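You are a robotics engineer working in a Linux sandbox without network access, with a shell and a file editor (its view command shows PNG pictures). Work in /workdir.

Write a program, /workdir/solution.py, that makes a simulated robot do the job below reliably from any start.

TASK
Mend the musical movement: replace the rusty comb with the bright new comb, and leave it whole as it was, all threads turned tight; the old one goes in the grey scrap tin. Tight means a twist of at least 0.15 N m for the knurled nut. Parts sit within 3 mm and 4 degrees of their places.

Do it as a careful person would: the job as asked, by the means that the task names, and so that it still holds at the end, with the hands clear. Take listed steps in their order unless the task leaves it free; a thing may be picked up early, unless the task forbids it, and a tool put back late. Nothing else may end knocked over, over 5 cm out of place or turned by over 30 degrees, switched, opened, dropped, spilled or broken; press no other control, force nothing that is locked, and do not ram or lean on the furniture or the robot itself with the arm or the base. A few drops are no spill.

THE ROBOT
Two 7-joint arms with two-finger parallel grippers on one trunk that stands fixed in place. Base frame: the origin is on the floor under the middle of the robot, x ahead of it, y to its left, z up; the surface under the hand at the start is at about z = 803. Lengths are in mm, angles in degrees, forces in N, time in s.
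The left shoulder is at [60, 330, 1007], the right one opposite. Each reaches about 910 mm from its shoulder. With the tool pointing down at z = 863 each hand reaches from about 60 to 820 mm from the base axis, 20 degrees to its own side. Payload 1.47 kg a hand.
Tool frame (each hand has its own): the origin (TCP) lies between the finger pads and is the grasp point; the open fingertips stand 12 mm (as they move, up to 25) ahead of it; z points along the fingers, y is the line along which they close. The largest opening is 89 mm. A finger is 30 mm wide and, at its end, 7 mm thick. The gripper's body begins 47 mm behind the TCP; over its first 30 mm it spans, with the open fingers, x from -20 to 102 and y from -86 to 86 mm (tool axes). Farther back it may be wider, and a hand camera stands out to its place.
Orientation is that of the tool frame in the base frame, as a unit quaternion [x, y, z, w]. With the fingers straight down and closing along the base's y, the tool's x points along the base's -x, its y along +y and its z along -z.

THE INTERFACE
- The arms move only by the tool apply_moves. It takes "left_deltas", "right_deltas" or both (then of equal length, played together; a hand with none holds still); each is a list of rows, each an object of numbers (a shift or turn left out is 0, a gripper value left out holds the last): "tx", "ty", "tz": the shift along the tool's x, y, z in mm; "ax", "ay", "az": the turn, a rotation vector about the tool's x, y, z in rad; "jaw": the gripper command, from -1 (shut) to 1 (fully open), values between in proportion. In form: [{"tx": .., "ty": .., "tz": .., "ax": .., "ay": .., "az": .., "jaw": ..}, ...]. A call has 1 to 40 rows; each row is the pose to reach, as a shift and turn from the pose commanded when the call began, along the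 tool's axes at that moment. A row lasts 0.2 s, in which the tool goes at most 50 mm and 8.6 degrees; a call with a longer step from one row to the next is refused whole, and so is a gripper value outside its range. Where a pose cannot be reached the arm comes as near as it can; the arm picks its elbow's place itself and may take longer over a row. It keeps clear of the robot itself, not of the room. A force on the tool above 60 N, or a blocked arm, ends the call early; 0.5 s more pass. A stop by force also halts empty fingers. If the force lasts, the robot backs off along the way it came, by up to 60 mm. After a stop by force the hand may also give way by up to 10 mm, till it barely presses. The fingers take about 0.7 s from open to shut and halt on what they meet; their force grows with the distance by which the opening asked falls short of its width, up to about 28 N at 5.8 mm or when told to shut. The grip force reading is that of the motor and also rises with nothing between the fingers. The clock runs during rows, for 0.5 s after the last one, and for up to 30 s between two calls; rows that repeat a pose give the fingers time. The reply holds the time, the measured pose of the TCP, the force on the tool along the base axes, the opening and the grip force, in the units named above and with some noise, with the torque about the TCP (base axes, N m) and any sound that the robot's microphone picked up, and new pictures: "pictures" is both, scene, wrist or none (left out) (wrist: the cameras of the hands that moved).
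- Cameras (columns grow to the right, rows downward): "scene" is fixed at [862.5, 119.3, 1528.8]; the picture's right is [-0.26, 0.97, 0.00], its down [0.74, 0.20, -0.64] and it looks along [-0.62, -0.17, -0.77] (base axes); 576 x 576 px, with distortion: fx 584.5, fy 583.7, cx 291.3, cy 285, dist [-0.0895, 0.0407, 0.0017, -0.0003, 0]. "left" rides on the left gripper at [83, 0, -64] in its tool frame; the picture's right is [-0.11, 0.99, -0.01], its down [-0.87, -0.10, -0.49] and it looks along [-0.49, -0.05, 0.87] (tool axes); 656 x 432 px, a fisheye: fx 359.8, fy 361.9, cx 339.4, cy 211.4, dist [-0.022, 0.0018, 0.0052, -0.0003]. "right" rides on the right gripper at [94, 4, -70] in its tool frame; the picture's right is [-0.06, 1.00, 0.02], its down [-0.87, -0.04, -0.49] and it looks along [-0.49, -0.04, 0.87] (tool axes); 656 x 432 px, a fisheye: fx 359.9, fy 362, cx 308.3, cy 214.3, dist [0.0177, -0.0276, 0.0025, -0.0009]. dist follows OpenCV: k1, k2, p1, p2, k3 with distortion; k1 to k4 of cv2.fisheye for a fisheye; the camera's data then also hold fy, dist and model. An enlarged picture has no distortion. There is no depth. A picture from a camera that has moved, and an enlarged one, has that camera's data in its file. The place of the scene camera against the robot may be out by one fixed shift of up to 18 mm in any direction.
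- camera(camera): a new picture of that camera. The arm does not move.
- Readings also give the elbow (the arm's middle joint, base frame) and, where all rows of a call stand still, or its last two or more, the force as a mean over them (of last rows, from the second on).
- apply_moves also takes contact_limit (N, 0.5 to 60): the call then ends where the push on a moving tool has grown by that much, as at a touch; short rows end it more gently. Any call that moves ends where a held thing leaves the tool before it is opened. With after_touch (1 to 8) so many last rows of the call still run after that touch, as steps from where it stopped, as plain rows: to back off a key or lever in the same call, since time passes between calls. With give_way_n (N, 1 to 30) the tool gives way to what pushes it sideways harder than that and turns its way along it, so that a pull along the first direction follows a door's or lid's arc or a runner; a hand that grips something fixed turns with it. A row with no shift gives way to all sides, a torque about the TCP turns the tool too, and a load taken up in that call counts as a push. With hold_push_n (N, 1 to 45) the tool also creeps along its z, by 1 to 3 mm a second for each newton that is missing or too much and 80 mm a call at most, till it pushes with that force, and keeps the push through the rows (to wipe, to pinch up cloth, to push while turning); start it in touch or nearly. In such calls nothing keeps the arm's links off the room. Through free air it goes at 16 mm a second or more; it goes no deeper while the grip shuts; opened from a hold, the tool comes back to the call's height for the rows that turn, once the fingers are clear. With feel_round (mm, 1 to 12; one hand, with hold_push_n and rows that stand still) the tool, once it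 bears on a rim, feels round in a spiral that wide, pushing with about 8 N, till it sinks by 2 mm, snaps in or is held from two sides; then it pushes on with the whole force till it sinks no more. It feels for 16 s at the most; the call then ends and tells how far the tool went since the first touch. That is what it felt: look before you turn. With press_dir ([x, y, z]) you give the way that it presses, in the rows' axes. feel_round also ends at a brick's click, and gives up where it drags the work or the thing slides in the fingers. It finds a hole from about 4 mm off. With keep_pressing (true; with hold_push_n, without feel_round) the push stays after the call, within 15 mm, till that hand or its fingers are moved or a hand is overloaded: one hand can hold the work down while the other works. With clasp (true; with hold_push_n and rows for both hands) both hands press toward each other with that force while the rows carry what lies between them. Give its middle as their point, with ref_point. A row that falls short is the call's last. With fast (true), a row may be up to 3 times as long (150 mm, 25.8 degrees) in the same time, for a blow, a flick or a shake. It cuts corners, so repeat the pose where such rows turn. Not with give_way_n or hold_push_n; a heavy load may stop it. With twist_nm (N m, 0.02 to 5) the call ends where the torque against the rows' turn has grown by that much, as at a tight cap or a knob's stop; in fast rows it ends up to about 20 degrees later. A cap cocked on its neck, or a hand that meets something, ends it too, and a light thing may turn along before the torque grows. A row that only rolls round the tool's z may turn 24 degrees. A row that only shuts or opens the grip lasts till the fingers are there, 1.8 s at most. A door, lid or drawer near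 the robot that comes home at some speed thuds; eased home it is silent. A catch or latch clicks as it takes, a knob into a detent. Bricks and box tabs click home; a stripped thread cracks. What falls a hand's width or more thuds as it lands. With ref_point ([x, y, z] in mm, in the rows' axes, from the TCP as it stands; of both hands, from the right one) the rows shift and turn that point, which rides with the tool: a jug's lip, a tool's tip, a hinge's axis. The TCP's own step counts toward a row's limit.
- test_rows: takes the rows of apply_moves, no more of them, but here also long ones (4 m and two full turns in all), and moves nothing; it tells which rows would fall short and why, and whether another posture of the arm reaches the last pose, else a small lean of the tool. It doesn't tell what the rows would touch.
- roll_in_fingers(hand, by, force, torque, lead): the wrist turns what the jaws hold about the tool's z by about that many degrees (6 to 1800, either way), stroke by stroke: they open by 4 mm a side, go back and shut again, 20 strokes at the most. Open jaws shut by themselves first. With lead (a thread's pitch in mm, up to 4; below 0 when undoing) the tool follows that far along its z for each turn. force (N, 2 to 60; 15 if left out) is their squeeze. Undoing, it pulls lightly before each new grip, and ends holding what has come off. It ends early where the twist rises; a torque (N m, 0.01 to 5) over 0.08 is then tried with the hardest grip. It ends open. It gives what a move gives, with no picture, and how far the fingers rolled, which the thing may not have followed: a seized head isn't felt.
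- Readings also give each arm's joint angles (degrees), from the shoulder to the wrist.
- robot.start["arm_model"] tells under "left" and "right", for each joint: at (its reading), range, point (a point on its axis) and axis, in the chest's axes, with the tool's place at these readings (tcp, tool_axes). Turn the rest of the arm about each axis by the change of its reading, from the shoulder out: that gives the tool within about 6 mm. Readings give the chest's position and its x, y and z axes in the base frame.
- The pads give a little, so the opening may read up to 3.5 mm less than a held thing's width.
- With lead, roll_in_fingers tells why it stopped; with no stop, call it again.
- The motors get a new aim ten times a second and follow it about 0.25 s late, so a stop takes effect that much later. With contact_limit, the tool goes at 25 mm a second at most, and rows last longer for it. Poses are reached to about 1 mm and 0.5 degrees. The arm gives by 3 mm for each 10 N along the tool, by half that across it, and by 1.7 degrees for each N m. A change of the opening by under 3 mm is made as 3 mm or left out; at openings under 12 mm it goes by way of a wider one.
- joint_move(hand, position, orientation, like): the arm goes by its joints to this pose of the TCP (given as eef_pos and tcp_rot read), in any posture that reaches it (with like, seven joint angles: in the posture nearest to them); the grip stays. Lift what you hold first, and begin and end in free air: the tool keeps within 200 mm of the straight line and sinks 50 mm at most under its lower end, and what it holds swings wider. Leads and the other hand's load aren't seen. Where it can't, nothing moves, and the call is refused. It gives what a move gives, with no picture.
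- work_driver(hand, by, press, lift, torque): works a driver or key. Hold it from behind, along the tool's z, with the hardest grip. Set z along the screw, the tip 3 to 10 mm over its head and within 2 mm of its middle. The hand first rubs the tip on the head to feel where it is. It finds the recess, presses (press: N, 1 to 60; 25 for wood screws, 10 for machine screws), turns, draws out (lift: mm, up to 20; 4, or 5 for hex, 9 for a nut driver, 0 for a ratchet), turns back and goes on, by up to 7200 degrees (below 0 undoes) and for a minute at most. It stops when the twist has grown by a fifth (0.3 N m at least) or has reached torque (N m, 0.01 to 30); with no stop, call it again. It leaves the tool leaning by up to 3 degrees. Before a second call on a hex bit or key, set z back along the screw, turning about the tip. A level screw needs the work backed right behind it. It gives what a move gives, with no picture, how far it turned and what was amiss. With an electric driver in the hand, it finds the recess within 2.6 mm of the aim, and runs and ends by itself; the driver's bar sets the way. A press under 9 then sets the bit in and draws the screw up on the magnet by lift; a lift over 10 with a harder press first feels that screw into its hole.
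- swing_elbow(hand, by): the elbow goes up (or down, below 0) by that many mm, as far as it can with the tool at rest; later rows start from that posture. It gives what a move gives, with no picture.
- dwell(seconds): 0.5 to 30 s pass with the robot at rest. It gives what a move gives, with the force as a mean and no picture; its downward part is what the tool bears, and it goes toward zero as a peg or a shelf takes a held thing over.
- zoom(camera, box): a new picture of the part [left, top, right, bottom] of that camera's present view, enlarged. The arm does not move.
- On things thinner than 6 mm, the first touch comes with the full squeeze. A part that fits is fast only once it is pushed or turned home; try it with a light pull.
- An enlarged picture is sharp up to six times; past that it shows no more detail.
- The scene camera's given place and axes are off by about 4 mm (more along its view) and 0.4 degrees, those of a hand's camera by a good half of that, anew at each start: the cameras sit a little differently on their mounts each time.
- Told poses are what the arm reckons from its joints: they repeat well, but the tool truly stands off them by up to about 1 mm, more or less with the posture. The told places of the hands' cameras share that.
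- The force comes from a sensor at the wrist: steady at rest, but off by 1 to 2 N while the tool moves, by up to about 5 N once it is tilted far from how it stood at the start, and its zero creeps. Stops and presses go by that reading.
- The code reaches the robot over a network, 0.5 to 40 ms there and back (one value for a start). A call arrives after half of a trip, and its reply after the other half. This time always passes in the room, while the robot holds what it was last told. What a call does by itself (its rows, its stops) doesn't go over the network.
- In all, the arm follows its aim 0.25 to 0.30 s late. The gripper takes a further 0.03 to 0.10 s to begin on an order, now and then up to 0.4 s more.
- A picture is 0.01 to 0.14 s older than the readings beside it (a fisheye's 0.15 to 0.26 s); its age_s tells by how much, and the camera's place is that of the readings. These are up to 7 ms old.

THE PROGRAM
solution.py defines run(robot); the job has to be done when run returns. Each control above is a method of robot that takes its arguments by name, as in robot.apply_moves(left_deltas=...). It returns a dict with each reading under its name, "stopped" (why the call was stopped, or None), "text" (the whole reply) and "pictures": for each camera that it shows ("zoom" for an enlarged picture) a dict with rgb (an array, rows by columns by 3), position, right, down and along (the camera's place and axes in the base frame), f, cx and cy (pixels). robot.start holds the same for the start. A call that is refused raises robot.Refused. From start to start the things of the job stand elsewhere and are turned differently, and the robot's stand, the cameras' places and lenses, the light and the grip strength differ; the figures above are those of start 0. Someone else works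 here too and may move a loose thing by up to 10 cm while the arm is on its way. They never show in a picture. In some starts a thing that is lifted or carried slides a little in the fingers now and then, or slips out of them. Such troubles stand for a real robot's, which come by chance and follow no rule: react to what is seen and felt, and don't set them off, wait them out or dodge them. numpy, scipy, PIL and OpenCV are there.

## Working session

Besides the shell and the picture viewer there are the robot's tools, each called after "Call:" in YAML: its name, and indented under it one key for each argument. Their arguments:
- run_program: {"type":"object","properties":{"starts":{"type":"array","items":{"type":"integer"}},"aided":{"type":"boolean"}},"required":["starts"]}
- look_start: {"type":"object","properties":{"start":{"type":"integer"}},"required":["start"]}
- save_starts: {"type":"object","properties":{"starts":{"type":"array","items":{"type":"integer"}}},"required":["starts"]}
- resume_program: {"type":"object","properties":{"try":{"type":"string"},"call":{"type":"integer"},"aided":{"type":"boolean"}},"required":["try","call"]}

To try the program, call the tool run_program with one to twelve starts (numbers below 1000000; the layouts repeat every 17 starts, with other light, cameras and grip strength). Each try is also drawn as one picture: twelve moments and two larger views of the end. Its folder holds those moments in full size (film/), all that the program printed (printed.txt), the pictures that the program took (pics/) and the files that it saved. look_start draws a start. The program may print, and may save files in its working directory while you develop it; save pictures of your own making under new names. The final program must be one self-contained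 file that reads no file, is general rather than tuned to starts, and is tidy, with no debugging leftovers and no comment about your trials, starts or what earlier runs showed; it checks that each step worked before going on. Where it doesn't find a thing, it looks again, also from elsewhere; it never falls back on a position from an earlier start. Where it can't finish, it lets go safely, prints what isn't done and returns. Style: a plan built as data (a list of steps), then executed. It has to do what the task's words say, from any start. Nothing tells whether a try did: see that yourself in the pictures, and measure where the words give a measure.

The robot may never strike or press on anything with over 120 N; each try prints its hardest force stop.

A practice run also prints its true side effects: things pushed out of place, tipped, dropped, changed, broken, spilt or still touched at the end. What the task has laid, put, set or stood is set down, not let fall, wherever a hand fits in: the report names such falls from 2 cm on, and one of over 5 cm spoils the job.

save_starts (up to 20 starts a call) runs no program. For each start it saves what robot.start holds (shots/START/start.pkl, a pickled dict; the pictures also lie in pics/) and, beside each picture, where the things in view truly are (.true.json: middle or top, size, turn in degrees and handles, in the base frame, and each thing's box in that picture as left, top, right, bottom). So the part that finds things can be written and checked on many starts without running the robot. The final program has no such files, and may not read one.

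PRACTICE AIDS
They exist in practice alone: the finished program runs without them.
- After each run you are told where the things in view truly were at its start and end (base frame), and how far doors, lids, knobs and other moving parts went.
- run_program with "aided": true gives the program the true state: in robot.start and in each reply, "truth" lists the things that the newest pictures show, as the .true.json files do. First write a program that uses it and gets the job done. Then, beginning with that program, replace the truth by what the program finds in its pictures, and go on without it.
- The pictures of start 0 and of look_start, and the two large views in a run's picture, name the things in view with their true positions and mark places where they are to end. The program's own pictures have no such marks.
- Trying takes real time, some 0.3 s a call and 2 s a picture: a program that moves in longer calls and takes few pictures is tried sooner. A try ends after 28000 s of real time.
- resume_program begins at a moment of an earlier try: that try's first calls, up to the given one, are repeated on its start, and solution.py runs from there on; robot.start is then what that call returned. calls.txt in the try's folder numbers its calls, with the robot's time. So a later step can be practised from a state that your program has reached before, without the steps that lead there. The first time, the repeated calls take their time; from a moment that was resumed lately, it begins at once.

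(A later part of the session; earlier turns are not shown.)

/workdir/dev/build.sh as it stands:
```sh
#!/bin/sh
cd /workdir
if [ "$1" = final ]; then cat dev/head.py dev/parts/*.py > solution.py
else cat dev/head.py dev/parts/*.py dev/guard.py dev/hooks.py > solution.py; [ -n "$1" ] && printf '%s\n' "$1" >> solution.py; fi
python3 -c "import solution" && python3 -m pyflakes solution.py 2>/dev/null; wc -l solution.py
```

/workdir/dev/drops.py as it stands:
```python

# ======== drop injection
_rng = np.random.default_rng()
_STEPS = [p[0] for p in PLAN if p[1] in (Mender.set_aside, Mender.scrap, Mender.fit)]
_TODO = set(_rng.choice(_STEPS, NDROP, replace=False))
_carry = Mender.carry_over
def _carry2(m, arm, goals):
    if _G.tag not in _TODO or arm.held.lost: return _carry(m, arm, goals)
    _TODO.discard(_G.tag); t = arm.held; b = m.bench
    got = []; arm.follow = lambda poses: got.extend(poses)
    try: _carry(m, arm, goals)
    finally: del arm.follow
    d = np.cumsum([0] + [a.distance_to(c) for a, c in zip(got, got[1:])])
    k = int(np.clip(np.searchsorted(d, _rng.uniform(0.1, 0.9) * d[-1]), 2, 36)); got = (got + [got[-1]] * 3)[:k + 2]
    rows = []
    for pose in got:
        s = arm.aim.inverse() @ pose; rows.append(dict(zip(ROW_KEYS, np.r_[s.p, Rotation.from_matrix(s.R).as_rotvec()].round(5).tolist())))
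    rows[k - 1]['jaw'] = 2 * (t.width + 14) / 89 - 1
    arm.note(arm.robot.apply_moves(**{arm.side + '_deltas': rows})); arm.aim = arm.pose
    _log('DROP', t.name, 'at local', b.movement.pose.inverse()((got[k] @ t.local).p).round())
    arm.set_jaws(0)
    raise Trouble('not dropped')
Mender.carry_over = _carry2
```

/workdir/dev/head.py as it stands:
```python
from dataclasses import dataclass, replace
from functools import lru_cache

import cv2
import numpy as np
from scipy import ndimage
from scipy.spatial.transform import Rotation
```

Call:
run_program:
  starts: [192,193,200]
  aided: true

```text
start 192: the program ran to its end; ended at 930 s after 496 calls; force stops 0; side effects: none; picture: runs/029_start192/film.png
truly, at the start (base frame, mm): bright new comb middle [559.0, 122.0, 812.0], turned -136.0 degrees; brass clamp bar middle [596.0, 23.0, 862.0], turned -135.0 degrees; clear dust cover middle [614.0, 6.0, 870.0], turned -135.0 degrees; knurled nut middle [615.0, 43.0, 872.0], turned -135.0 degrees; knurled nut middle [577.0, 4.0, 873.0], turned 69.0 degrees; rusty comb middle [604.0, 16.0, 852.0], turned -135.0 degrees; scrap tin top [469.0, -141.0, 810.0], turned 133.0 degrees; grey scrap tin middle [469.0, -141.0, 817.0], turned 133.0 degrees; lighter trigger middle [575.0, -235.0, 837.0], slid to -0.0 (shut 0.0, open 3.0); long gas lighter middle [554.0, -259.0, 818.0], turned -131.0 degrees; musical movement middle [614.0, 6.0, 841.0], turned -135.0 degrees
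truly, at the end (base frame, mm): bright new comb middle [604.0, 16.0, 852.0], turned -135.0 degrees; brass clamp bar middle [596.0, 23.0, 862.0], turned -135.0 degrees; clear dust cover middle [615.0, 6.0, 870.0], turned -135.0 degrees; knurled nut middle [616.0, 43.0, 872.0], turned 102.0 degrees; knurled nut middle [578.0, 4.0, 872.0], turned 11.0 degrees; rusty comb middle [471.0, -142.0, 816.0], turned -47.0 degrees; scrap tin top [469.0, -142.0, 810.0], turned 133.0 degrees
truly, parts that move: lighter trigger slides from 0 (shut) to 3 (open) mm: -0 at the start, -0 to -0 on the way, -0 at the end; music box lid turns from 0 (shut) to 100 (open) degrees: -0 at the start, -0 to -0 on the way, -0 at the end; music box crank turns from 0 (shut) to 360 (open) degrees: -0 at the start, -0 to -0 on the way, -0 at the end; typewriter stop key slides from 0 (shut) to 11 (open) mm: -0 at the start, -0 to -0 on the way, -0 at the end; typewriter comma key slides from 0 (shut) to 11 (open) mm: -0 at the start, -0 to -0 on the way, -0 at the end; typewriter L key slides from 0 (shut) to 11 (open) mm: -0 at the start, -0 to -0 on the way, -0 at the end; typewriter P key slides from 0 (shut) to 11 (open) mm: -0 at the start, -0 to -0 on the way, -0 at the end; typewriter M key slides from 0 (shut) to 11 (open) mm: -0 at the start, -0 to -0 on the way, -0 at the end
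The movement is mended.

start 193: the program ran to its end; ended at 990 s after 514 calls; force stops 0; side effects: none; picture: runs/029_start193/film.png
truly, at the start (base frame, mm): bright new comb middle [373.0, 141.0, 803.0], turned -92.0 degrees; brass clamp bar middle [571.0, 115.0, 853.0], turned -158.0 degrees; clear dust cover middle [580.0, 92.0, 861.0], turned -158.0 degrees; knurled nut middle [596.0, 125.0, 865.0], turned -167.0 degrees; knurled nut middle [545.0, 105.0, 864.0], turned 68.0 degrees; rusty comb middle [574.0, 105.0, 843.0], turned -158.0 degrees; scrap tin top [385.0, 13.0, 801.0], turned 175.0 degrees; lighter trigger middle [437.0, -72.0, 827.0], slid to -0.0 (shut 0.0, open 3.0); long gas lighter middle [406.0, -79.0, 809.0], turned -168.0 degrees; grey scrap tin middle [385.0, 13.0, 808.0], turned 175.0 degrees; plant jug middle [605.0, -67.0, 857.0], turned -99.0 degrees; candle snuffer middle [475.0, -221.0, 816.0], turned -158.0 degrees; musical movement middle [580.0, 92.0, 832.0], turned -158.0 degrees; pillar candle middle [530.0, -296.0, 851.0], turned -155.0 degrees; music box crank middle [679.0, -208.0, 821.0], turned to -0.0 degrees (shut 0.0, open 360.0); music box lid middle [756.0, -120.0, 874.0], turned to -0.0 degrees (shut 0.0, open 100.0)
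truly, at the end (base frame, mm): bright new comb middle [575.0, 106.0, 843.0], turned -157.0 degrees; brass clamp bar middle [571.0, 116.0, 853.0], turned -158.0 degrees; clear dust cover middle [580.0, 93.0, 861.0], turned -157.0 degrees; knurled nut middle [595.0, 126.0, 863.0], turned 133.0 degrees; knurled nut middle [545.0, 105.0, 863.0], turned 124.0 degrees; rusty comb middle [373.0, 3.0, 807.0], turned 176.0 degrees; scrap tin top [375.0, 9.0, 801.0], turned 176.0 degrees; pillar candle middle [442.0, -428.0, 832.0], turned -133.0 degrees; pillar candle middle [530.0, -296.0, 851.0], turned -155.0 degrees; candle snuffer middle [475.0, -221.0, 816.0], turned -158.0 degrees
truly, parts that move: lighter trigger slides from 0 (shut) to 3 (open) mm: -0 at the start, -0 to -0 on the way, -0 at the end; music box crank turns from 0 (shut) to 360 (open) degrees: -0 at the start, -0 to -0 on the way, -0 at the end; music box lid turns from 0 (shut) to 100 (open) degrees: -0 at the start, -0 to -0 on the way, -0 at the end; typewriter space bar slides from 0 (shut) to 10 (open) mm: -0 at the start, -0 to -0 on the way, -0 at the end; typewriter V key slides from 0 (shut) to 12 (open) mm: -0 at the start, -0 to -0 on the way, -0 at the end; typewriter C key slides from 0 (shut) to 12 (open) mm: -0 at the start, -0 to -0 on the way, -0 at the end; typewriter B key slides from 0 (shut) to 12 (open) mm: -0 at the start, -0 to -0 on the way, -0 at the end
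put the rusty comb in the tin: the rusty comb slipped out of the fingers
The movement is mended.

start 200: the program ran to its end; ended at 889 s after 475 calls; force stops 0; side effects: none; picture: runs/029_start200/film.png
truly, at the start (base frame, mm): bright new comb middle [580.0, -140.0, 807.0], turned -89.0 degrees; brass clamp bar middle [640.0, 98.0, 858.0], turned -104.0 degrees; clear dust cover middle [664.0, 92.0, 867.0], turned -104.0 degrees; knurled nut middle [647.0, 125.0, 869.0], turned 24.0 degrees; knurled nut middle [633.0, 71.0, 869.0], turned -104.0 degrees; rusty comb middle [650.0, 96.0, 848.0], turned -104.0 degrees; scrap tin top [685.0, -133.0, 805.0], turned -83.0 degrees; musical movement middle [664.0, 92.0, 837.0], turned -104.0 degrees
truly, at the end (base frame, mm): bright new comb middle [649.0, 97.0, 848.0], turned -105.0 degrees; brass clamp bar middle [639.0, 100.0, 858.0], turned -105.0 degrees; clear dust cover middle [663.0, 94.0, 867.0], turned -105.0 degrees; knurled nut middle [647.0, 127.0, 869.0], turned -72.0 degrees; knurled nut middle [632.0, 73.0, 869.0], turned -87.0 degrees; rusty comb middle [687.0, -132.0, 811.0], turned -83.0 degrees; scrap tin top [685.0, -133.0, 805.0], turned -83.0 degrees
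truly, parts that move: lighter trigger slides from 0 (shut) to 3 (open) mm: -0 at the start, -0 to -0 on the way, -0 at the end; music box lid turns from 0 (shut) to 100 (open) degrees: -0 at the start, -0 to -0 on the way, -0 at the end; music box crank turns from 0 (shut) to 360 (open) degrees: -0 at the start, -0 to -0 on the way, -0 at the end; typewriter Z key slides from 0 (shut) to 12 (open) mm: -0 at the start, -0 to -0 on the way, -0 at the end; typewriter X key slides from 0 (shut) to 12 (open) mm: -0 at the start, -0 to -0 on the way, -0 at the end; typewriter space bar slides from 0 (shut) to 10 (open) mm: -0 at the start, -0 to -0 on the way, -0 at the end; typewriter C key slides from 0 (shut) to 12 (open) mm: -0 at the start, -0 to -0 on the way, -0 at the end; typewriter V key slides from 0 (shut) to 12 (open) mm: -0 at the start, -0 to -0 on the way, -0 at the end
The movement is mended.
```

```bash
cd /workdir/dev; for s in 193 200; do awk '/STEP put the rusty/,/STEP fit the new/' ../runs/029_start$s/log.txt | cut -c1-150; done; for r in ../runs/029_start*; do echo -n "${r##*start}: "; awk '/STEP/{on=($0~/on its stud/); if(on) printf "| "} on&&/lower .* nut/{printf "%s ",$5} /twist/{printf "T%.2f ",$3}' $r/log.txt; echo; done
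```

```text
187 STEP put the rusty comb in the tin t 364.0 real 548 cpu 50
189   see scrap tin True 0.77 0.88 (386.8 13.6 797.1 y-4.4 t0.0) hue 0.25  ERR 0.9 1.7 0.1 y-179 T0
192   see movement True 0.86 0.86 (580.0 93.0 797.1 y-157.6 t0.0) hue -1.05  ERR 0.4 0.9 0.1 y0 T0
192   see rusty comb True 0.79 (570.7 115.7 837.2 y-157.6 t0.0) hue -0.83 local (-0.0 -0.0 0.0 y-0.0 t0.0) ERR 1.0 0.7 0.2 y0 T0
196   grip rusty comb left 21.1 w 21.3 roll 45 tilt 0 stretch 490 dz -0.2
197   see rusty comb gauge 0.80 (570.5 115.3 837.2 y-157.3 t0.1) hue -0.76 inhand (-0.4 0.3 29.1 y179.6 t0.1) ERR 0.4 -0.4 0.2 y1 T0
199 TROUBLE the rusty comb slipped out of the fingers
210   see rusty comb True r100 best 0.77 up 1.00  (479.8 51.8 797.1 y113.8 t0.0) hue -0.76  ERR 0.7 0.1 0.1 y1 T0
219   see rusty comb True r28 best 0.71 up 1.00  (479.7 51.9 797.1 y114.0 t0.0) hue -0.77  ERR 0.7 0.2 0.1 y1 T0
221   see scrap tin True 0.38 0.89 (376.3 8.4 797.1 y-3.3 t0.0) hue 0.24  ERR 1.4 0.5 0.1 y-179 T0
221   any ('left', 'w 85.7 cost 430 block 0', '(470.6 47.8 812.5 y-156.0 t0.0)', [0]) cpu 70
227   grip rusty comb left 85.5 w 85.7 roll -121 tilt 0 stretch 426 dz 0.8
232   lower rusty comb 0.7 (372.1 14.3 805.5 y176.4 t8.3) up 0.99 tool tilt 8
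243   see rusty comb True r100 best 0.83 up 1.00  (374.1 13.5 797.1 y175.8 t0.0) hue -0.81  ERR 0.3 -0.1 -3.9 y-0 T0
252   see rusty comb True r28 best 0.78 up 1.00  (374.1 13.5 797.1 y175.8 t0.0) hue -0.81  ERR 0.4 -0.1 -3.9 y-0 T0
254   see scrap tin True 0.89 0.88 (376.7 8.5 797.1 y-3.2 t0.0) hue 0.23  ERR 1.6 0.9 0.1 y-179 T0
254 STEP fit the new comb t 541.9 real 738 cpu 87
205 STEP put the rusty comb in the tin t 402.6 real 581 cpu 46
210   see scrap tin True 0.81 0.81 (685.1 -132.8 801.6 y-82.8 t0.0) hue 0.32  ERR 0.2 0.1 -0.4 y0 T0
216   see movement True 0.85 0.85 (663.6 94.2 801.6 y-104.5 t0.0) hue -1.20  ERR -1.3 0.3 0.6 y0 T0
216   see rusty comb True 0.77 (639.4 100.5 842.5 y-104.5 t0.0) hue -0.74 local (-0.0 0.0 -0.0 y0.0 t0.0) ERR -0.7 -0.5 0.5 y0 T0
219   grip rusty comb left 22.1 w 21.7 roll -83 tilt 0 stretch 559 dz -0.2
220   see rusty comb gauge 0.84 (638.8 100.0 842.5 y-104.3 t0.7) hue -0.69 inhand (0.8 0.4 29.2 y-0.3 t0.6) ERR -0.3 -0.1 0.5 y1 T0
223   see scrap tin True 0.67 0.67 (684.8 -131.8 801.6 y-82.6 t0.0) hue 0.23  ERR -1.2 -0.0 -0.4 y0 T0
227   lower rusty comb 1.1 (680.0 -133.6 815.3 y-83.7 t16.0) up 0.96 tool tilt 16
231   see rusty comb True 0.23 0.88 (675.9 -132.2 804.6 y-82.9 t0.0) hue -0.73  ERR -1.2 -0.5 -0.4 y0 T0
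236   see scrap tin True 0.83 0.82 (685.1 -132.7 801.6 y-82.8 t0.0) hue 0.32  ERR 0.2 0.2 -0.4 y0 T0
236 STEP fit the new comb t 467.4 real 641 cpu 48
192: | 5.4 T0.23 | 4.7 T0.23 
193: | 7.3 4.5 T0.22 | 4.9 T0.22 
200: | 4.5 T0.23 | 4.3 T0.22 
```

```bash
cd /workdir/dev; sh build.sh 'CALLS, SECS, NDROP = 1400, 4200, 2'; cat drops.py >> ../solution.py; cd ..; python3 -c "import solution"
```

```text
1968 solution.py
```

Call:
run_program:
  starts: [194,195,196,197,198,199,201,202,203,204,205,186]
  aided: true

```text
start 194: the program ran to its end; ended at 1150 s after 575 calls; force stops 0; side effects: none; picture: runs/030_start194/film.png
truly, at the start (base frame, mm): bright new comb middle [508.0, -32.0, 806.0], turned -118.0 degrees; brass clamp bar middle [643.0, 76.0, 856.0], turned -113.0 degrees; clear dust cover middle [666.0, 67.0, 865.0], turned -113.0 degrees; knurled nut middle [654.0, 102.0, 867.0], turned -180.0 degrees; knurled nut middle [633.0, 51.0, 867.0], turned -113.0 degrees; rusty comb middle [652.0, 73.0, 846.0], turned -113.0 degrees; scrap tin top [587.0, -126.0, 804.0], turned 46.0 degrees; musical movement middle [666.0, 67.0, 836.0], turned -113.0 degrees; grey scrap tin middle [587.0, -126.0, 811.0], turned 46.0 degrees
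truly, at the end (base frame, mm): bright new comb middle [652.0, 73.0, 846.0], turned -113.0 degrees; brass clamp bar middle [643.0, 78.0, 856.0], turned -113.0 degrees; clear dust cover middle [665.0, 69.0, 865.0], turned -113.0 degrees; knurled nut middle [653.0, 103.0, 867.0], turned -67.0 degrees; knurled nut middle [632.0, 53.0, 867.0], turned -146.0 degrees; rusty comb middle [595.0, -127.0, 810.0], turned -134.0 degrees; scrap tin top [587.0, -126.0, 804.0], turned 46.0 degrees
truly, parts that move: lighter trigger slides from 0 (shut) to 3 (open) mm: -0 at the start, -0 to -0 on the way, -0 at the end; music box crank turns from 0 (shut) to 360 (open) degrees: -0 at the start, -0 to -0 on the way, -0 at the end; music box lid turns from 0 (shut) to 100 (open) degrees: -0 at the start, -0 to -0 on the way, -0 at the end; typewriter stop key slides from 0 (shut) to 12 (open) mm: -0 at the start, -0 to -0 on the way, -0 at the end; typewriter comma key slides from 0 (shut) to 12 (open) mm: -0 at the start, -0 to -0 on the way, -0 at the end; typewriter L key slides from 0 (shut) to 12 (open) mm: -0 at the start, -0 to -0 on the way, -0 at the end
take off the cover: the cover slipped out of the fingers
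fit the new comb: the new comb slipped out of the fingers
The movement is mended.

start 195: the program ran to its end; ended at 1721 s after 754 calls; force stops 0; side effects: none; picture: runs/030_start195/film.png
truly, at the start (base frame, mm): bright new comb middle [448.0, 48.0, 813.0], turned 7.0 degrees; brass clamp bar middle [675.0, 58.0, 862.0], turned -156.0 degrees; clear dust cover middle [685.0, 36.0, 871.0], turned -156.0 degrees; knurled nut middle [700.0, 69.0, 873.0], turned -156.0 degrees; knurled nut middle [651.0, 47.0, 873.0], turned 174.0 degrees; rusty comb middle [679.0, 49.0, 853.0], turned -156.0 degrees; scrap tin top [506.0, -73.0, 811.0], turned -171.0 degrees; lighter trigger middle [521.0, -193.0, 837.0], slid to -0.0 (shut 0.0, open 3.0); grey scrap tin middle [506.0, -73.0, 818.0], turned -171.0 degrees; long gas lighter middle [489.0, -198.0, 819.0], turned -170.0 degrees; musical movement middle [685.0, 36.0, 842.0], turned -156.0 degrees
truly, at the end (base frame, mm): bright new comb middle [667.0, 54.0, 853.0], turned -157.0 degrees; brass clamp bar middle [501.0, -71.0, 827.0], turned -170.0 degrees; clear dust cover middle [906.0, 66.0, 849.0], turned 179.0 degrees; knurled nut middle [688.0, 75.0, 873.0], turned 53.0 degrees; knurled nut middle [638.0, 54.0, 873.0], turned -161.0 degrees; rusty comb middle [503.0, -82.0, 817.0], turned -171.0 degrees; scrap tin top [506.0, -73.0, 811.0], turned -171.0 degrees; lighter trigger middle [521.0, -193.0, 837.0], slid to -0.0 (shut 0.0, open 3.0)
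truly, parts that move: lighter trigger slides from 0 (shut) to 3 (open) mm: -0 at the start, -0 to -0 on the way, -0 at the end; music box crank turns from 0 (shut) to 360 (open) degrees: -0 at the start, -0 to -0 on the way, -0 at the end; music box lid turns from 0 (shut) to 100 (open) degrees: -0 at the start, -0 to -0 on the way, -0 at the end; typewriter space bar slides from 0 (shut) to 10 (open) mm: -0 at the start, -0 to -0 on the way, -0 at the end; typewriter N key slides from 0 (shut) to 12 (open) mm: -0 at the start, -0 to -0 on the way, -0 at the end; typewriter M key slides from 0 (shut) to 12 (open) mm: -0 at the start, -0 to -0 on the way, -0 at the end
take off the cover: the cover slipped out of the fingers
set the first nut aside: the first nut slipped out of the fingers
take off the clamp bar: the clamp bar slipped out of the fingers
put the cover back: the movement is not seen under the hand
put the cover back: the movement is not seen under the hand
put the cover back: the movement is not seen under the hand
put the cover back: the movement is not seen under the hand
put the cover back: the movement is not seen under the hand
Not done: put the cover back; take the hands away

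start 196: the program ran to its end; ended at 1087 s after 570 calls; force stops 0; side effects: none; picture: runs/030_start196/film.png
truly, at the start (base frame, mm): bright new comb middle [327.0, 55.0, 808.0], turned 160.0 degrees; brass clamp bar middle [553.0, 13.0, 855.0], turned -174.0 degrees; clear dust cover middle [556.0, -10.0, 864.0], turned -174.0 degrees; knurled nut middle [579.0, 16.0, 865.0], turned -174.0 degrees; knurled nut middle [527.0, 10.0, 866.0], turned -14.0 degrees; rusty comb middle [554.0, 3.0, 846.0], turned -174.0 degrees; scrap tin top [347.0, -52.0, 806.0], turned 179.0 degrees; lighter trigger middle [382.0, -181.0, 832.0], slid to -0.0 (shut 0.0, open 3.0); plant jug middle [551.0, -213.0, 862.0], turned -105.0 degrees; long gas lighter middle [351.0, -182.0, 814.0], turned -178.0 degrees; candle snuffer middle [369.0, -257.0, 820.0], turned 177.0 degrees; grey scrap tin middle [347.0, -52.0, 812.0], turned 179.0 degrees; pillar candle middle [365.0, -353.0, 849.0], turned -158.0 degrees; musical movement middle [556.0, -10.0, 836.0], turned -174.0 degrees; music box crank middle [606.0, -288.0, 826.0], turned to -0.0 degrees (shut 0.0, open 360.0); music box lid middle [724.0, -276.0, 879.0], turned to -0.0 degrees (shut 0.0, open 100.0)
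truly, at the end (base frame, mm): bright new comb middle [554.0, 4.0, 846.0], turned -174.0 degrees; brass clamp bar middle [554.0, 14.0, 855.0], turned -174.0 degrees; clear dust cover middle [556.0, -10.0, 864.0], turned -173.0 degrees; knurled nut middle [580.0, 17.0, 865.0], turned -169.0 degrees; knurled nut middle [528.0, 11.0, 865.0], turned -127.0 degrees; rusty comb middle [354.0, -53.0, 811.0], turned 179.0 degrees; scrap tin top [347.0, -52.0, 806.0], turned 179.0 degrees; pillar candle middle [365.0, -353.0, 849.0], turned -158.0 degrees; pillar candle middle [336.0, -447.0, 835.0], turned 158.0 degrees; candle snuffer middle [369.0, -257.0, 820.0], turned 177.0 degrees; lighter trigger middle [382.0, -181.0, 832.0], slid to -0.0 (shut 0.0, open 3.0); long gas lighter middle [351.0, -182.0, 814.0], turned -178.0 degrees; plant jug middle [551.0, -213.0, 862.0], turned -105.0 degrees
truly, parts that move: lighter trigger slides from 0 (shut) to 3 (open) mm: -0 at the start, -0 to -0 on the way, -0 at the end; music box crank turns from 0 (shut) to 360 (open) degrees: -0 at the start, -0 to -0 on the way, -0 at the end; music box lid turns from 0 (shut) to 100 (open) degrees: -0 at the start, -0 to -0 on the way, -0 at the end; typewriter 0 key slides from 0 (shut) to 11 (open) mm: -0 at the start, -0 to -0 on the way, -0 at the end; typewriter P key slides from 0 (shut) to 11 (open) mm: -0 at the start, -0 to -0 on the way, -0 at the end; typewriter O key slides from 0 (shut) to 11 (open) mm: -0 at the start, -0 to -0 on the way, -0 at the end; typewriter stop key slides from 0 (shut) to 11 (open) mm: -0 at the start, -0 to -0 on the way, -0 at the end
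take off the cover: the cover slipped out of the fingers
put the second nut on its stud: the second nut slipped out of the fingers
The movement is mended.

start 197: the program ran to its end; ended at 1100 s after 573 calls; force stops 0; side effects: none; picture: runs/030_start197/film.png
truly, at the start (base frame, mm): bright new comb middle [413.0, -7.0, 805.0], turned 157.0 degrees; brass clamp bar middle [563.0, -53.0, 853.0], turned 165.0 degrees; clear dust cover middle [557.0, -76.0, 861.0], turned 165.0 degrees; knurled nut middle [588.0, -60.0, 864.0], turned -91.0 degrees; knurled nut middle [537.0, -47.0, 864.0], turned -33.0 degrees; rusty comb middle [560.0, -63.0, 843.0], turned 165.0 degrees; scrap tin top [362.0, -106.0, 803.0], turned 169.0 degrees; lighter trigger middle [381.0, -238.0, 830.0], slid to -0.0 (shut 0.0, open 3.0); plant jug middle [546.0, -282.0, 860.0], turned -108.0 degrees; long gas lighter middle [351.0, -228.0, 812.0], turned 162.0 degrees; grey scrap tin middle [362.0, -106.0, 810.0], turned 169.0 degrees; candle snuffer middle [358.0, -334.0, 819.0], turned 162.0 degrees; pillar candle middle [407.0, -431.0, 850.0], turned 144.0 degrees; musical movement middle [557.0, -76.0, 833.0], turned 165.0 degrees; music box lid middle [695.0, -381.0, 879.0], turned to -0.0 degrees (shut 0.0, open 100.0); music box crank middle [589.0, -438.0, 824.0], turned to -0.0 degrees (shut 0.0, open 360.0)
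truly, at the end (base frame, mm): bright new comb middle [559.0, -64.0, 843.0], turned 165.0 degrees; brass clamp bar middle [562.0, -54.0, 853.0], turned 165.0 degrees; clear dust cover middle [555.0, -77.0, 861.0], turned 166.0 degrees; knurled nut middle [587.0, -61.0, 863.0], turned -118.0 degrees; knurled nut middle [536.0, -47.0, 863.0], turned -88.0 degrees; rusty comb middle [359.0, -112.0, 809.0], turned 170.0 degrees; scrap tin top [362.0, -106.0, 803.0], turned 169.0 degrees; pillar candle middle [407.0, -431.0, 850.0], turned 144.0 degrees; pillar candle middle [284.0, -477.0, 834.0], turned 132.0 degrees; candle snuffer middle [358.0, -334.0, 819.0], turned 162.0 degrees; lighter trigger middle [381.0, -238.0, 830.0], slid to -0.0 (shut 0.0, open 3.0); long gas lighter middle [351.0, -228.0, 812.0], turned 162.0 degrees; plant jug middle [546.0, -282.0, 860.0], turned -108.0 degrees; music box crank middle [589.0, -438.0, 824.0], turned to -0.0 degrees (shut 0.0, open 360.0)
truly, parts that move: lighter trigger slides from 0 (shut) to 3 (open) mm: -0 at the start, -0 to -0 on the way, -0 at the end; music box lid turns from 0 (shut) to 100 (open) degrees: -0 at the start, -0 to -0 on the way, -0 at the end; music box crank turns from 0 (shut) to 360 (open) degrees: -0 at the start, -0 to -0 on the way, -0 at the end; typewriter stop key slides from 0 (shut) to 11 (open) mm: -0 at the start, -0 to -0 on the way, -0 at the end; typewriter comma key slides from 0 (shut) to 11 (open) mm: -0 at the start, -0 to -0 on the way, -0 at the end; typewriter L key slides from 0 (shut) to 11 (open) mm: -0 at the start, -0 to -0 on the way, -0 at the end; typewriter M key slides from 0 (shut) to 11 (open) mm: -0 at the start, -0 to -0 on the way, -0 at the end; typewriter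 space bar slides from 0 (shut) to 9 (open) mm: -0 at the start, -0 to -0 on the way, -0 at the end
set the second nut aside: the second nut slipped out of the fingers
put the first nut on its stud: the first nut slipped out of the fingers
The movement is mended.

start 198: the program ran to its end; ended at 699 s after 318 calls; force stops 0; side effects: none; picture: runs/030_start198/film.png
truly, at the start (base frame, mm): bright new comb middle [384.0, 65.0, 800.0], turned -129.0 degrees; brass clamp bar middle [566.0, -21.0, 849.0], turned -167.0 degrees; clear dust cover middle [571.0, -44.0, 857.0], turned -167.0 degrees; knurled nut middle [591.0, -15.0, 860.0], turned 79.0 degrees; knurled nut middle [540.0, -27.0, 860.0], turned -21.0 degrees; rusty comb middle [568.0, -30.0, 839.0], turned -167.0 degrees; scrap tin top [371.0, -43.0, 799.0], turned 163.0 degrees; lighter trigger middle [390.0, -149.0, 825.0], slid to -0.0 (shut 0.0, open 3.0); long gas lighter middle [359.0, -143.0, 807.0], turned 169.0 degrees; grey scrap tin middle [371.0, -43.0, 805.0], turned 163.0 degrees; candle snuffer middle [378.0, -333.0, 813.0], turned -157.0 degrees; plant jug middle [575.0, -209.0, 855.0], turned -106.0 degrees; pillar candle middle [395.0, -433.0, 842.0], turned 151.0 degrees; musical movement middle [571.0, -44.0, 829.0], turned -167.0 degrees; pillar candle middle [330.0, -486.0, 828.0], turned -156.0 degrees
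truly, at the end (base frame, mm): bright new comb middle [384.0, 65.0, 800.0], turned -129.0 degrees; brass clamp bar middle [366.0, -315.0, 799.0], turned 70.0 degrees; clear dust cover middle [744.0, -17.0, 836.0], turned -83.0 degrees; knurled nut middle [518.0, -360.0, 801.0], turned -69.0 degrees; knurled nut middle [516.0, 42.0, 801.0], turned -69.0 degrees; rusty comb middle [568.0, -30.0, 839.0], turned -166.0 degrees; scrap tin top [371.0, -43.0, 799.0], turned 163.0 degrees; pillar candle middle [395.0, -433.0, 842.0], turned 151.0 degrees; pillar candle middle [330.0, -486.0, 828.0], turned -156.0 degrees; candle snuffer middle [386.0, -360.0, 813.0], turned -162.0 degrees; lighter trigger middle [390.0, -149.0, 825.0], slid to -0.0 (shut 0.0, open 3.0)
truly, parts that move: lighter trigger slides from 0 (shut) to 3 (open) mm: -0 at the start, -0 to -0 on the way, -0 at the end; music box crank turns from 0 (shut) to 360 (open) degrees: -0 at the start, -0 to -0 on the way, -0 at the end; music box lid turns from 0 (shut) to 100 (open) degrees: -0 at the start, -0 to -0 on the way, -0 at the end; typewriter carriage slides from 0 (shut) to 145 (open) mm: 0 at the start, 0 to 0 on the way, 0 at the end; typewriter 0 key slides from 0 (shut) to 12 (open) mm: -0 at the start, -0 to -0 on the way, -0 at the end; typewriter P key slides from 0 (shut) to 12 (open) mm: -0 at the start, -0 to -0 on the way, -0 at the end
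find the things on the table: the right camera does not show its fingers clearly
take off the cover: the cover slipped out of the fingers
take off the clamp bar: the clamp bar slipped out of the fingers
take off the clamp bar: the left arm was stopped: it fell short
take off the clamp bar: the left arm was stopped: it fell short
take off the clamp bar: the left arm was stopped: it fell short
take off the clamp bar: the left arm was stopped: it fell short
let go: the left arm was stopped: it fell short
Not done: take off the clamp bar; put the rusty comb in the tin; fit the new comb; put the clamp bar back; put the second nut on its stud; tighten the second nut; put the first nut on its stud; tighten the first nut; put the cover back; take the hands away

start 199: the program ran to its end; ended at 1612 s after 897 calls; force stops 0; side effects: none; picture: runs/030_start199/film.png
truly, at the start (base frame, mm): bright new comb middle [492.0, -64.0, 797.0], turned -96.0 degrees; brass clamp bar middle [662.0, 114.0, 845.0], turned -116.0 degrees; clear dust cover middle [683.0, 104.0, 854.0], turned -116.0 degrees; knurled nut middle [674.0, 138.0, 857.0], turned -100.0 degrees; knurled nut middle [650.0, 90.0, 856.0], turned 100.0 degrees; rusty comb middle [671.0, 110.0, 836.0], turned -116.0 degrees; scrap tin top [597.0, -114.0, 795.0], turned -131.0 degrees; grey scrap tin middle [597.0, -114.0, 801.0], turned -131.0 degrees; musical movement middle [683.0, 104.0, 825.0], turned -116.0 degrees; lighter trigger middle [701.0, -137.0, 821.0], slid to -0.0 (shut 0.0, open 3.0)
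truly, at the end (base frame, mm): bright new comb middle [667.0, 109.0, 836.0], turned -116.0 degrees; brass clamp bar middle [658.0, 114.0, 845.0], turned -116.0 degrees; clear dust cover middle [679.0, 104.0, 854.0], turned -116.0 degrees; knurled nut middle [670.0, 138.0, 856.0], turned 101.0 degrees; knurled nut middle [646.0, 90.0, 856.0], turned -78.0 degrees; rusty comb middle [600.0, -113.0, 800.0], turned -114.0 degrees; scrap tin top [597.0, -114.0, 795.0], turned -131.0 degrees
truly, parts that move: lighter trigger slides from 0 (shut) to 3 (open) mm: -0 at the start, -0 to -0 on the way, -0 at the end; music box lid turns from 0 (shut) to 100 (open) degrees: -0 at the start, -0 to -0 on the way, -0 at the end; music box crank turns from 0 (shut) to 360 (open) degrees: -0 at the start, -0 to -0 on the way, -0 at the end
set the second nut aside: the second nut slipped out of the fingers
put the second nut on its stud: the second nut slipped out of the fingers
put the second nut on its stud: the second nut does not go down onto its seat
put the second nut on its stud: the second nut does not go down onto its seat
The movement is mended.

start 201: the program ran to its end; ended at 1196 s after 599 calls; force stops 0; side effects: none; picture: runs/030_start201/film.png
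truly, at the start (base frame, mm): bright new comb middle [367.0, 65.0, 803.0], turned 149.0 degrees; brass clamp bar middle [591.0, -31.0, 851.0], turned 164.0 degrees; clear dust cover middle [584.0, -53.0, 859.0], turned 164.0 degrees; knurled nut middle [616.0, -38.0, 862.0], turned -169.0 degrees; knurled nut middle [566.0, -24.0, 861.0], turned -66.0 degrees; rusty comb middle [588.0, -40.0, 841.0], turned 164.0 degrees; scrap tin top [388.0, -46.0, 801.0], turned -180.0 degrees; grey scrap tin middle [388.0, -46.0, 807.0], turned -180.0 degrees; musical movement middle [584.0, -53.0, 831.0], turned 164.0 degrees; lighter trigger middle [384.0, -215.0, 828.0], slid to -0.0 (shut 0.0, open 3.0); long gas lighter middle [353.0, -209.0, 809.0], turned 168.0 degrees; candle snuffer middle [388.0, -306.0, 814.0], turned 177.0 degrees; plant jug middle [591.0, -226.0, 858.0], turned -68.0 degrees; pillar candle middle [412.0, -407.0, 847.0], turned 145.0 degrees; music box crank middle [603.0, -278.0, 822.0], turned to -0.0 degrees (shut 0.0, open 360.0)
truly, at the end (base frame, mm): bright new comb middle [586.0, -41.0, 841.0], turned 164.0 degrees; brass clamp bar middle [589.0, -31.0, 850.0], turned 165.0 degrees; clear dust cover middle [583.0, -55.0, 859.0], turned 165.0 degrees; knurled nut middle [614.0, -38.0, 861.0], turned 38.0 degrees; knurled nut middle [564.0, -25.0, 861.0], turned 124.0 degrees; rusty comb middle [386.0, -49.0, 807.0], turned 180.0 degrees; scrap tin top [388.0, -46.0, 801.0], turned -180.0 degrees; pillar candle middle [412.0, -407.0, 847.0], turned 145.0 degrees; pillar candle middle [297.0, -511.0, 831.0], turned 156.0 degrees; candle snuffer middle [388.0, -306.0, 814.0], turned 177.0 degrees; lighter trigger middle [384.0, -215.0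, 828.0], slid to -0.0 (shut 0.0, open 3.0); long gas lighter middle [353.0, -209.0, 809.0], turned 168.0 degrees
truly, parts that move: lighter trigger slides from 0 (shut) to 3 (open) mm: -0 at the start, -0 to -0 on the way, -0 at the end; music box crank turns from 0 (shut) to 360 (open) degrees: -0 at the start, -0 to -0 on the way, -0 at the end; music box lid turns from 0 (shut) to 100 (open) degrees: -0 at the start, -0 to -0 on the way, -0 at the end; typewriter stop key slides from 0 (shut) to 12 (open) mm: -0 at the start, -0 to -0 on the way, -0 at the end; typewriter P key slides from 0 (shut) to 12 (open) mm: -0 at the start, -0 to -0 on the way, -0 at the end; typewriter L key slides from 0 (shut) to 12 (open) mm: -0 at the start, -0 to -0 on the way, -0 at the end; typewriter comma key slides from 0 (shut) to 12 (open) mm: -0 at the start, -0 to -0 on the way, -0 at the end; typewriter 0 key slides from 0 (shut) to 12 (open) mm: -0 at the start, -0 to -0 on the way, -0 at the end
put the clamp bar back: the clamp bar slipped out of the fingers
put the first nut on its stud: the first nut slipped out of the fingers
The movement is mended.

start 202: the program ran to its end; ended at 1303 s after 678 calls; force stops 0; side effects: none; picture: runs/030_start202/film.png
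truly, at the start (base frame, mm): bright new comb middle [378.0, 29.0, 810.0], turned -30.0 degrees; brass clamp bar middle [598.0, -38.0, 857.0], turned -176.0 degrees; clear dust cover middle [600.0, -61.0, 865.0], turned -176.0 degrees; knurled nut middle [624.0, -36.0, 867.0], turned -176.0 degrees; knurled nut middle [572.0, -40.0, 867.0], turned -176.0 degrees; rusty comb middle [599.0, -48.0, 848.0], turned -176.0 degrees; scrap tin top [392.0, -99.0, 808.0], turned 174.0 degrees; lighter trigger middle [418.0, -237.0, 834.0], slid to -0.0 (shut 0.0, open 3.0); long gas lighter middle [387.0, -239.0, 816.0], turned -177.0 degrees; grey scrap tin middle [392.0, -99.0, 815.0], turned 174.0 degrees; candle snuffer middle [405.0, -337.0, 823.0], turned 159.0 degrees; plant jug middle [597.0, -268.0, 864.0], turned -58.0 degrees; musical movement middle [600.0, -61.0, 837.0], turned -176.0 degrees; pillar candle middle [485.0, -484.0, 851.0], turned 110.0 degrees
truly, at the end (base frame, mm): bright new comb middle [597.0, -46.0, 848.0], turned -175.0 degrees; brass clamp bar middle [597.0, -38.0, 857.0], turned -175.0 degrees; clear dust cover middle [598.0, -60.0, 865.0], turned -175.0 degrees; knurled nut middle [622.0, -35.0, 867.0], turned 128.0 degrees; knurled nut middle [571.0, -39.0, 867.0], turned 179.0 degrees; rusty comb middle [398.0, -103.0, 813.0], turned 174.0 degrees; scrap tin top [392.0, -99.0, 808.0], turned 174.0 degrees; pillar candle middle [269.0, -523.0, 837.0], turned 137.0 degrees; pillar candle middle [485.0, -484.0, 851.0], turned 110.0 degrees; candle snuffer middle [405.0, -337.0, 823.0], turned 159.0 degrees; lighter trigger middle [418.0, -237.0, 834.0], slid to -0.0 (shut 0.0, open 3.0); long gas lighter middle [387.0, -239.0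, 816.0], turned -177.0 degrees; plant jug middle [597.0, -268.0, 864.0], turned -58.0 degrees
truly, parts that move: lighter trigger slides from 0 (shut) to 3 (open) mm: -0 at the start, -0 to -0 on the way, -0 at the end; music box crank turns from 0 (shut) to 360 (open) degrees: -0 at the start, -0 to -0 on the way, -0 at the end; music box lid turns from 0 (shut) to 100 (open) degrees: -0 at the start, -0 to -0 on the way, -0 at the end; typewriter stop key slides from 0 (shut) to 12 (open) mm: -0 at the start, -0 to -0 on the way, -0 at the end; typewriter comma key slides from 0 (shut) to 12 (open) mm: -0 at the start, -0 to -0 on the way, -0 at the end; typewriter M key slides from 0 (shut) to 12 (open) mm: -0 at the start, -0 to -0 on the way, -0 at the end; typewriter L key slides from 0 (shut) to 12 (open) mm: -0 at the start, -0 to -0 on the way, -0 at the end; typewriter space bar slides from 0 (shut) to 10 (open) mm: -0 at the start, -0 to -0 on the way, -0 at the end
put the clamp bar back: the clamp bar slipped out of the fingers
put the first nut on its stud: the first nut slipped out of the fingers
The movement is mended.

start 203: the program ran to its end; ended at 1102 s after 543 calls; force stops 0; side effects: none; picture: runs/030_start203/film.png
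truly, at the start (base frame, mm): bright new comb middle [492.0, 68.0, 815.0], turned -25.0 degrees; brass clamp bar middle [678.0, -26.0, 864.0], turned 154.0 degrees; clear dust cover middle [668.0, -48.0, 873.0], turned 154.0 degrees; knurled nut middle [703.0, -38.0, 876.0], turned -159.0 degrees; knurled nut middle [654.0, -14.0, 876.0], turned 49.0 degrees; rusty comb middle [674.0, -35.0, 854.0], turned 154.0 degrees; scrap tin top [470.0, -28.0, 813.0], turned 161.0 degrees; lighter trigger middle [483.0, -214.0, 839.0], slid to -0.0 (shut 0.0, open 3.0); long gas lighter middle [453.0, -203.0, 821.0], turned 161.0 degrees; grey scrap tin middle [470.0, -28.0, 819.0], turned 161.0 degrees; candle snuffer middle [476.0, -306.0, 826.0], turned 166.0 degrees; pillar candle middle [358.0, -429.0, 841.0], turned -143.0 degrees; pillar candle middle [492.0, -427.0, 857.0], turned -162.0 degrees; plant jug middle [644.0, -232.0, 869.0], turned -146.0 degrees; musical movement middle [668.0, -48.0, 844.0], turned 154.0 degrees
truly, at the end (base frame, mm): bright new comb middle [656.0, -45.0, 854.0], turned 163.0 degrees; brass clamp bar middle [659.0, -35.0, 864.0], turned 163.0 degrees; clear dust cover middle [652.0, -59.0, 873.0], turned 163.0 degrees; knurled nut middle [685.0, -42.0, 875.0], turned 14.0 degrees; knurled nut middle [633.0, -27.0, 875.0], turned -25.0 degrees; rusty comb middle [472.0, -32.0, 818.0], turned 161.0 degrees; scrap tin top [470.0, -28.0, 812.0], turned 161.0 degrees; pillar candle middle [358.0, -429.0, 841.0], turned -143.0 degrees; pillar candle middle [492.0, -427.0, 857.0], turned -162.0 degrees; candle snuffer middle [476.0, -306.0, 826.0], turned 166.0 degrees; lighter trigger middle [483.0, -214.0, 839.0], slid to -0.0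 (shut 0.0, open 3.0); long gas lighter middle [453.0, -203.0, 821.0], turned 161.0 degrees
truly, parts that move: lighter trigger slides from 0 (shut) to 3 (open) mm: -0 at the start, -0 to -0 on the way, -0 at the end; music box crank turns from 0 (shut) to 360 (open) degrees: -0 at the start, -0 to -0 on the way, -0 at the end; music box lid turns from 0 (shut) to 100 (open) degrees: -0 at the start, -0 to -0 on the way, -0 at the end; typewriter stop key slides from 0 (shut) to 12 (open) mm: -0 at the start, -0 to -0 on the way, -0 at the end; typewriter P key slides from 0 (shut) to 12 (open) mm: -0 at the start, -0 to -0 on the way, -0 at the end; typewriter L key slides from 0 (shut) to 12 (open) mm: -0 at the start, -0 to -0 on the way, -0 at the end; typewriter comma key slides from 0 (shut) to 12 (open) mm: -0 at the start, -0 to -0 on the way, -0 at the end
take off the clamp bar: the clamp bar slipped out of the fingers
put the first nut on its stud: the first nut slipped out of the fingers
The movement is mended.

start 204: the program ran to its end; ended at 1001 s after 518 calls; force stops 0; side effects: none; picture: runs/030_start204/film.png
truly, at the start (base frame, mm): bright new comb middle [331.0, -24.0, 808.0], turned -134.0 degrees; brass clamp bar middle [527.0, 48.0, 857.0], turned -136.0 degrees; clear dust cover middle [543.0, 31.0, 865.0], turned -136.0 degrees; knurled nut middle [546.0, 66.0, 867.0], turned -136.0 degrees; knurled nut middle [508.0, 29.0, 867.0], turned -136.0 degrees; rusty comb middle [534.0, 41.0, 847.0], turned -136.0 degrees; scrap tin top [407.0, -115.0, 807.0], turned -156.0 degrees; lighter trigger middle [528.0, -201.0, 833.0], slid to -0.0 (shut 0.0, open 3.0); grey scrap tin middle [407.0, -115.0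, 814.0], turned -156.0 degrees; long gas lighter middle [507.0, -224.0, 815.0], turned -132.0 degrees; candle snuffer middle [593.0, -287.0, 821.0], turned -123.0 degrees; musical movement middle [543.0, 31.0, 837.0], turned -136.0 degrees; pillar candle middle [617.0, -389.0, 840.0], turned -149.0 degrees; plant jug middle [719.0, -94.0, 863.0], turned -83.0 degrees; pillar candle middle [763.0, -328.0, 850.0], turned -136.0 degrees
truly, at the end (base frame, mm): bright new comb middle [533.0, 40.0, 847.0], turned -136.0 degrees; brass clamp bar middle [526.0, 48.0, 857.0], turned -136.0 degrees; clear dust cover middle [542.0, 31.0, 865.0], turned -136.0 degrees; knurled nut middle [545.0, 66.0, 867.0], turned -33.0 degrees; knurled nut middle [507.0, 30.0, 867.0], turned 107.0 degrees; rusty comb middle [353.0, -157.0, 812.0], turned -131.0 degrees; scrap tin top [352.0, -156.0, 807.0], turned -129.0 degrees; grey scrap tin middle [352.0, -156.0, 814.0], turned -129.0 degrees; pillar candle middle [617.0, -389.0, 840.0], turned -149.0 degrees; lighter trigger middle [528.0, -201.0, 833.0], slid to -0.0 (shut 0.0, open 3.0)
truly, parts that move: lighter trigger slides from 0 (shut) to 3 (open) mm: -0 at the start, -0 to -0 on the way, -0 at the end; music box crank turns from 0 (shut) to 360 (open) degrees: -0 at the start, -0 to -0 on the way, -0 at the end; music box lid turns from 0 (shut) to 100 (open) degrees: -0 at the start, -0 to -0 on the way, -0 at the end; typewriter P key slides from 0 (shut) to 12 (open) mm: -0 at the start, -0 to -0 on the way, -0 at the end; typewriter stop key slides from 0 (shut) to 12 (open) mm: -0 at the start, -0 to -0 on the way, -0 at the end; typewriter L key slides from 0 (shut) to 12 (open) mm: -0 at the start, -0 to -0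 on the way, -0 at the end; typewriter comma key slides from 0 (shut) to 12 (open) mm: -0 at the start, -0 to -0 on the way, -0 at the end
put the rusty comb in the tin: the rusty comb slipped out of the fingers
put the clamp bar back: the clamp bar slipped out of the fingers
The movement is mended.

start 205: the program ran to its end; ended at 1453 s after 709 calls; force stops 0; side effects: none; picture: runs/030_start205/film.png
truly, at the start (base frame, mm): bright new comb middle [590.0, -138.0, 806.0], turned 130.0 degrees; brass clamp bar middle [597.0, 102.0, 856.0], turned -78.0 degrees; clear dust cover middle [621.0, 107.0, 865.0], turned -78.0 degrees; knurled nut middle [591.0, 129.0, 867.0], turned -78.0 degrees; knurled nut middle [603.0, 75.0, 868.0], turned -1.0 degrees; rusty comb middle [607.0, 104.0, 846.0], turned -78.0 degrees; scrap tin top [683.0, -64.0, 804.0], turned -80.0 degrees; musical movement middle [621.0, 107.0, 836.0], turned -78.0 degrees; music box lid middle [791.0, 276.0, 877.0], turned to -0.0 degrees (shut 0.0, open 100.0); plant jug middle [783.0, 133.0, 861.0], turned 54.0 degrees; grey scrap tin middle [683.0, -64.0, 811.0], turned -80.0 degrees
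truly, at the end (base frame, mm): bright new comb middle [608.0, 104.0, 846.0], turned -78.0 degrees; brass clamp bar middle [598.0, 102.0, 856.0], turned 102.0 degrees; clear dust cover middle [621.0, 107.0, 865.0], turned -78.0 degrees; knurled nut middle [591.0, 129.0, 867.0], turned -8.0 degrees; knurled nut middle [603.0, 76.0, 867.0], turned -115.0 degrees; rusty comb middle [686.0, -63.0, 810.0], turned -80.0 degrees; scrap tin top [683.0, -64.0, 804.0], turned -80.0 degrees
truly, parts that move: music box lid turns from 0 (shut) to 100 (open) degrees: -0 at the start, -0 to -0 on the way, -0 at the end; lighter trigger slides from 0 (shut) to 3 (open) mm: -0 at the start, -0 to -0 on the way, -0 at the end; music box crank turns from 0 (shut) to 360 (open) degrees: -0 at the start, -0 to -0 on the way, 0 at the end; typewriter stop key slides from 0 (shut) to 11 (open) mm: -0 at the start, -0 to -0 on the way, -0 at the end; typewriter P key slides from 0 (shut) to 11 (open) mm: -0 at the start, -0 to -0 on the way, -0 at the end; typewriter L key slides from 0 (shut) to 11 (open) mm: -0 at the start, -0 to -0 on the way, -0 at the end; typewriter 0 key slides from 0 (shut) to 11 (open) mm: -0 at the start, -0 to -0 on the way, -0 at the end; typewriter O key slides from 0 (shut) to 11 (open) mm: -0 at the start, -0 to -0 on the way, -0 at the end
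take off the clamp bar: the clamp bar slipped out of the fingers
put the clamp bar back: the fingers met something on their way to the clamp bar
put the clamp bar back: the fingers met something on their way to the clamp bar
put the clamp bar back: the fingers did not close on the clamp bar
put the second nut on its stud: the second nut slipped out of the fingers
The movement is mended.

start 186: the program ran to its end; ended at 1166 s after 582 calls; force stops 0; side effects: none; picture: runs/030_start186/film.png
truly, at the start (base frame, mm): bright new comb middle [492.0, 68.0, 815.0], turned -25.0 degrees; brass clamp bar middle [678.0, -26.0, 864.0], turned 154.0 degrees; clear dust cover middle [668.0, -48.0, 873.0], turned 154.0 degrees; knurled nut middle [703.0, -38.0, 876.0], turned -159.0 degrees; knurled nut middle [654.0, -15.0, 876.0], turned 49.0 degrees; rusty comb middle [674.0, -36.0, 854.0], turned 154.0 degrees; scrap tin top [470.0, -28.0, 813.0], turned 161.0 degrees; lighter trigger middle [483.0, -214.0, 839.0], slid to -0.0 (shut 0.0, open 3.0); long gas lighter middle [453.0, -203.0, 821.0], turned 161.0 degrees; candle snuffer middle [476.0, -306.0, 826.0], turned 166.0 degrees; pillar candle middle [492.0, -427.0, 857.0], turned -163.0 degrees; grey scrap tin middle [470.0, -28.0, 819.0], turned 161.0 degrees; pillar candle middle [358.0, -429.0, 841.0], turned -143.0 degrees; plant jug middle [644.0, -232.0, 869.0], turned -146.0 degrees; musical movement middle [668.0, -48.0, 844.0], turned 154.0 degrees; music box crank middle [680.0, -407.0, 834.0], turned to -0.0 degrees (shut 0.0, open 360.0)
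truly, at the end (base frame, mm): bright new comb middle [655.0, -43.0, 854.0], turned 163.0 degrees; brass clamp bar middle [659.0, -33.0, 864.0], turned 163.0 degrees; clear dust cover middle [652.0, -56.0, 873.0], turned 163.0 degrees; knurled nut middle [685.0, -41.0, 875.0], turned -8.0 degrees; knurled nut middle [632.0, -25.0, 875.0], turned -63.0 degrees; rusty comb middle [475.0, -34.0, 818.0], turned 161.0 degrees; scrap tin top [470.0, -28.0, 812.0], turned 161.0 degrees; pillar candle middle [358.0, -429.0, 841.0], turned -143.0 degrees; pillar candle middle [492.0, -427.0, 857.0], turned -163.0 degrees; candle snuffer middle [476.0, -306.0, 826.0], turned 166.0 degrees; lighter trigger middle [483.0, -214.0, 839.0], slid to -0.0 (shut 0.0, open 3.0); long gas lighter middle [453.0, -203.0, 821.0], turned 161.0 degrees
truly, parts that move: lighter trigger slides from 0 (shut) to 3 (open) mm: -0 at the start, -0 to -0 on the way, -0 at the end; music box crank turns from 0 (shut) to 360 (open) degrees: -0 at the start, -0 to -0 on the way, -0 at the end; music box lid turns from 0 (shut) to 100 (open) degrees: -0 at the start, -0 to -0 on the way, -0 at the end; typewriter stop key slides from 0 (shut) to 12 (open) mm: -0 at the start, -0 to -0 on the way, -0 at the end; typewriter P key slides from 0 (shut) to 12 (open) mm: -0 at the start, -0 to -0 on the way, -0 at the end; typewriter L key slides from 0 (shut) to 12 (open) mm: -0 at the start, -0 to -0 on the way, -0 at the end; typewriter comma key slides from 0 (shut) to 12 (open) mm: -0 at the start, -0 to -0 on the way, -0 at the end
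set the second nut aside: the second nut slipped out of the fingers
put the clamp bar back: the clamp bar slipped out of the fingers
The movement is mended.
```

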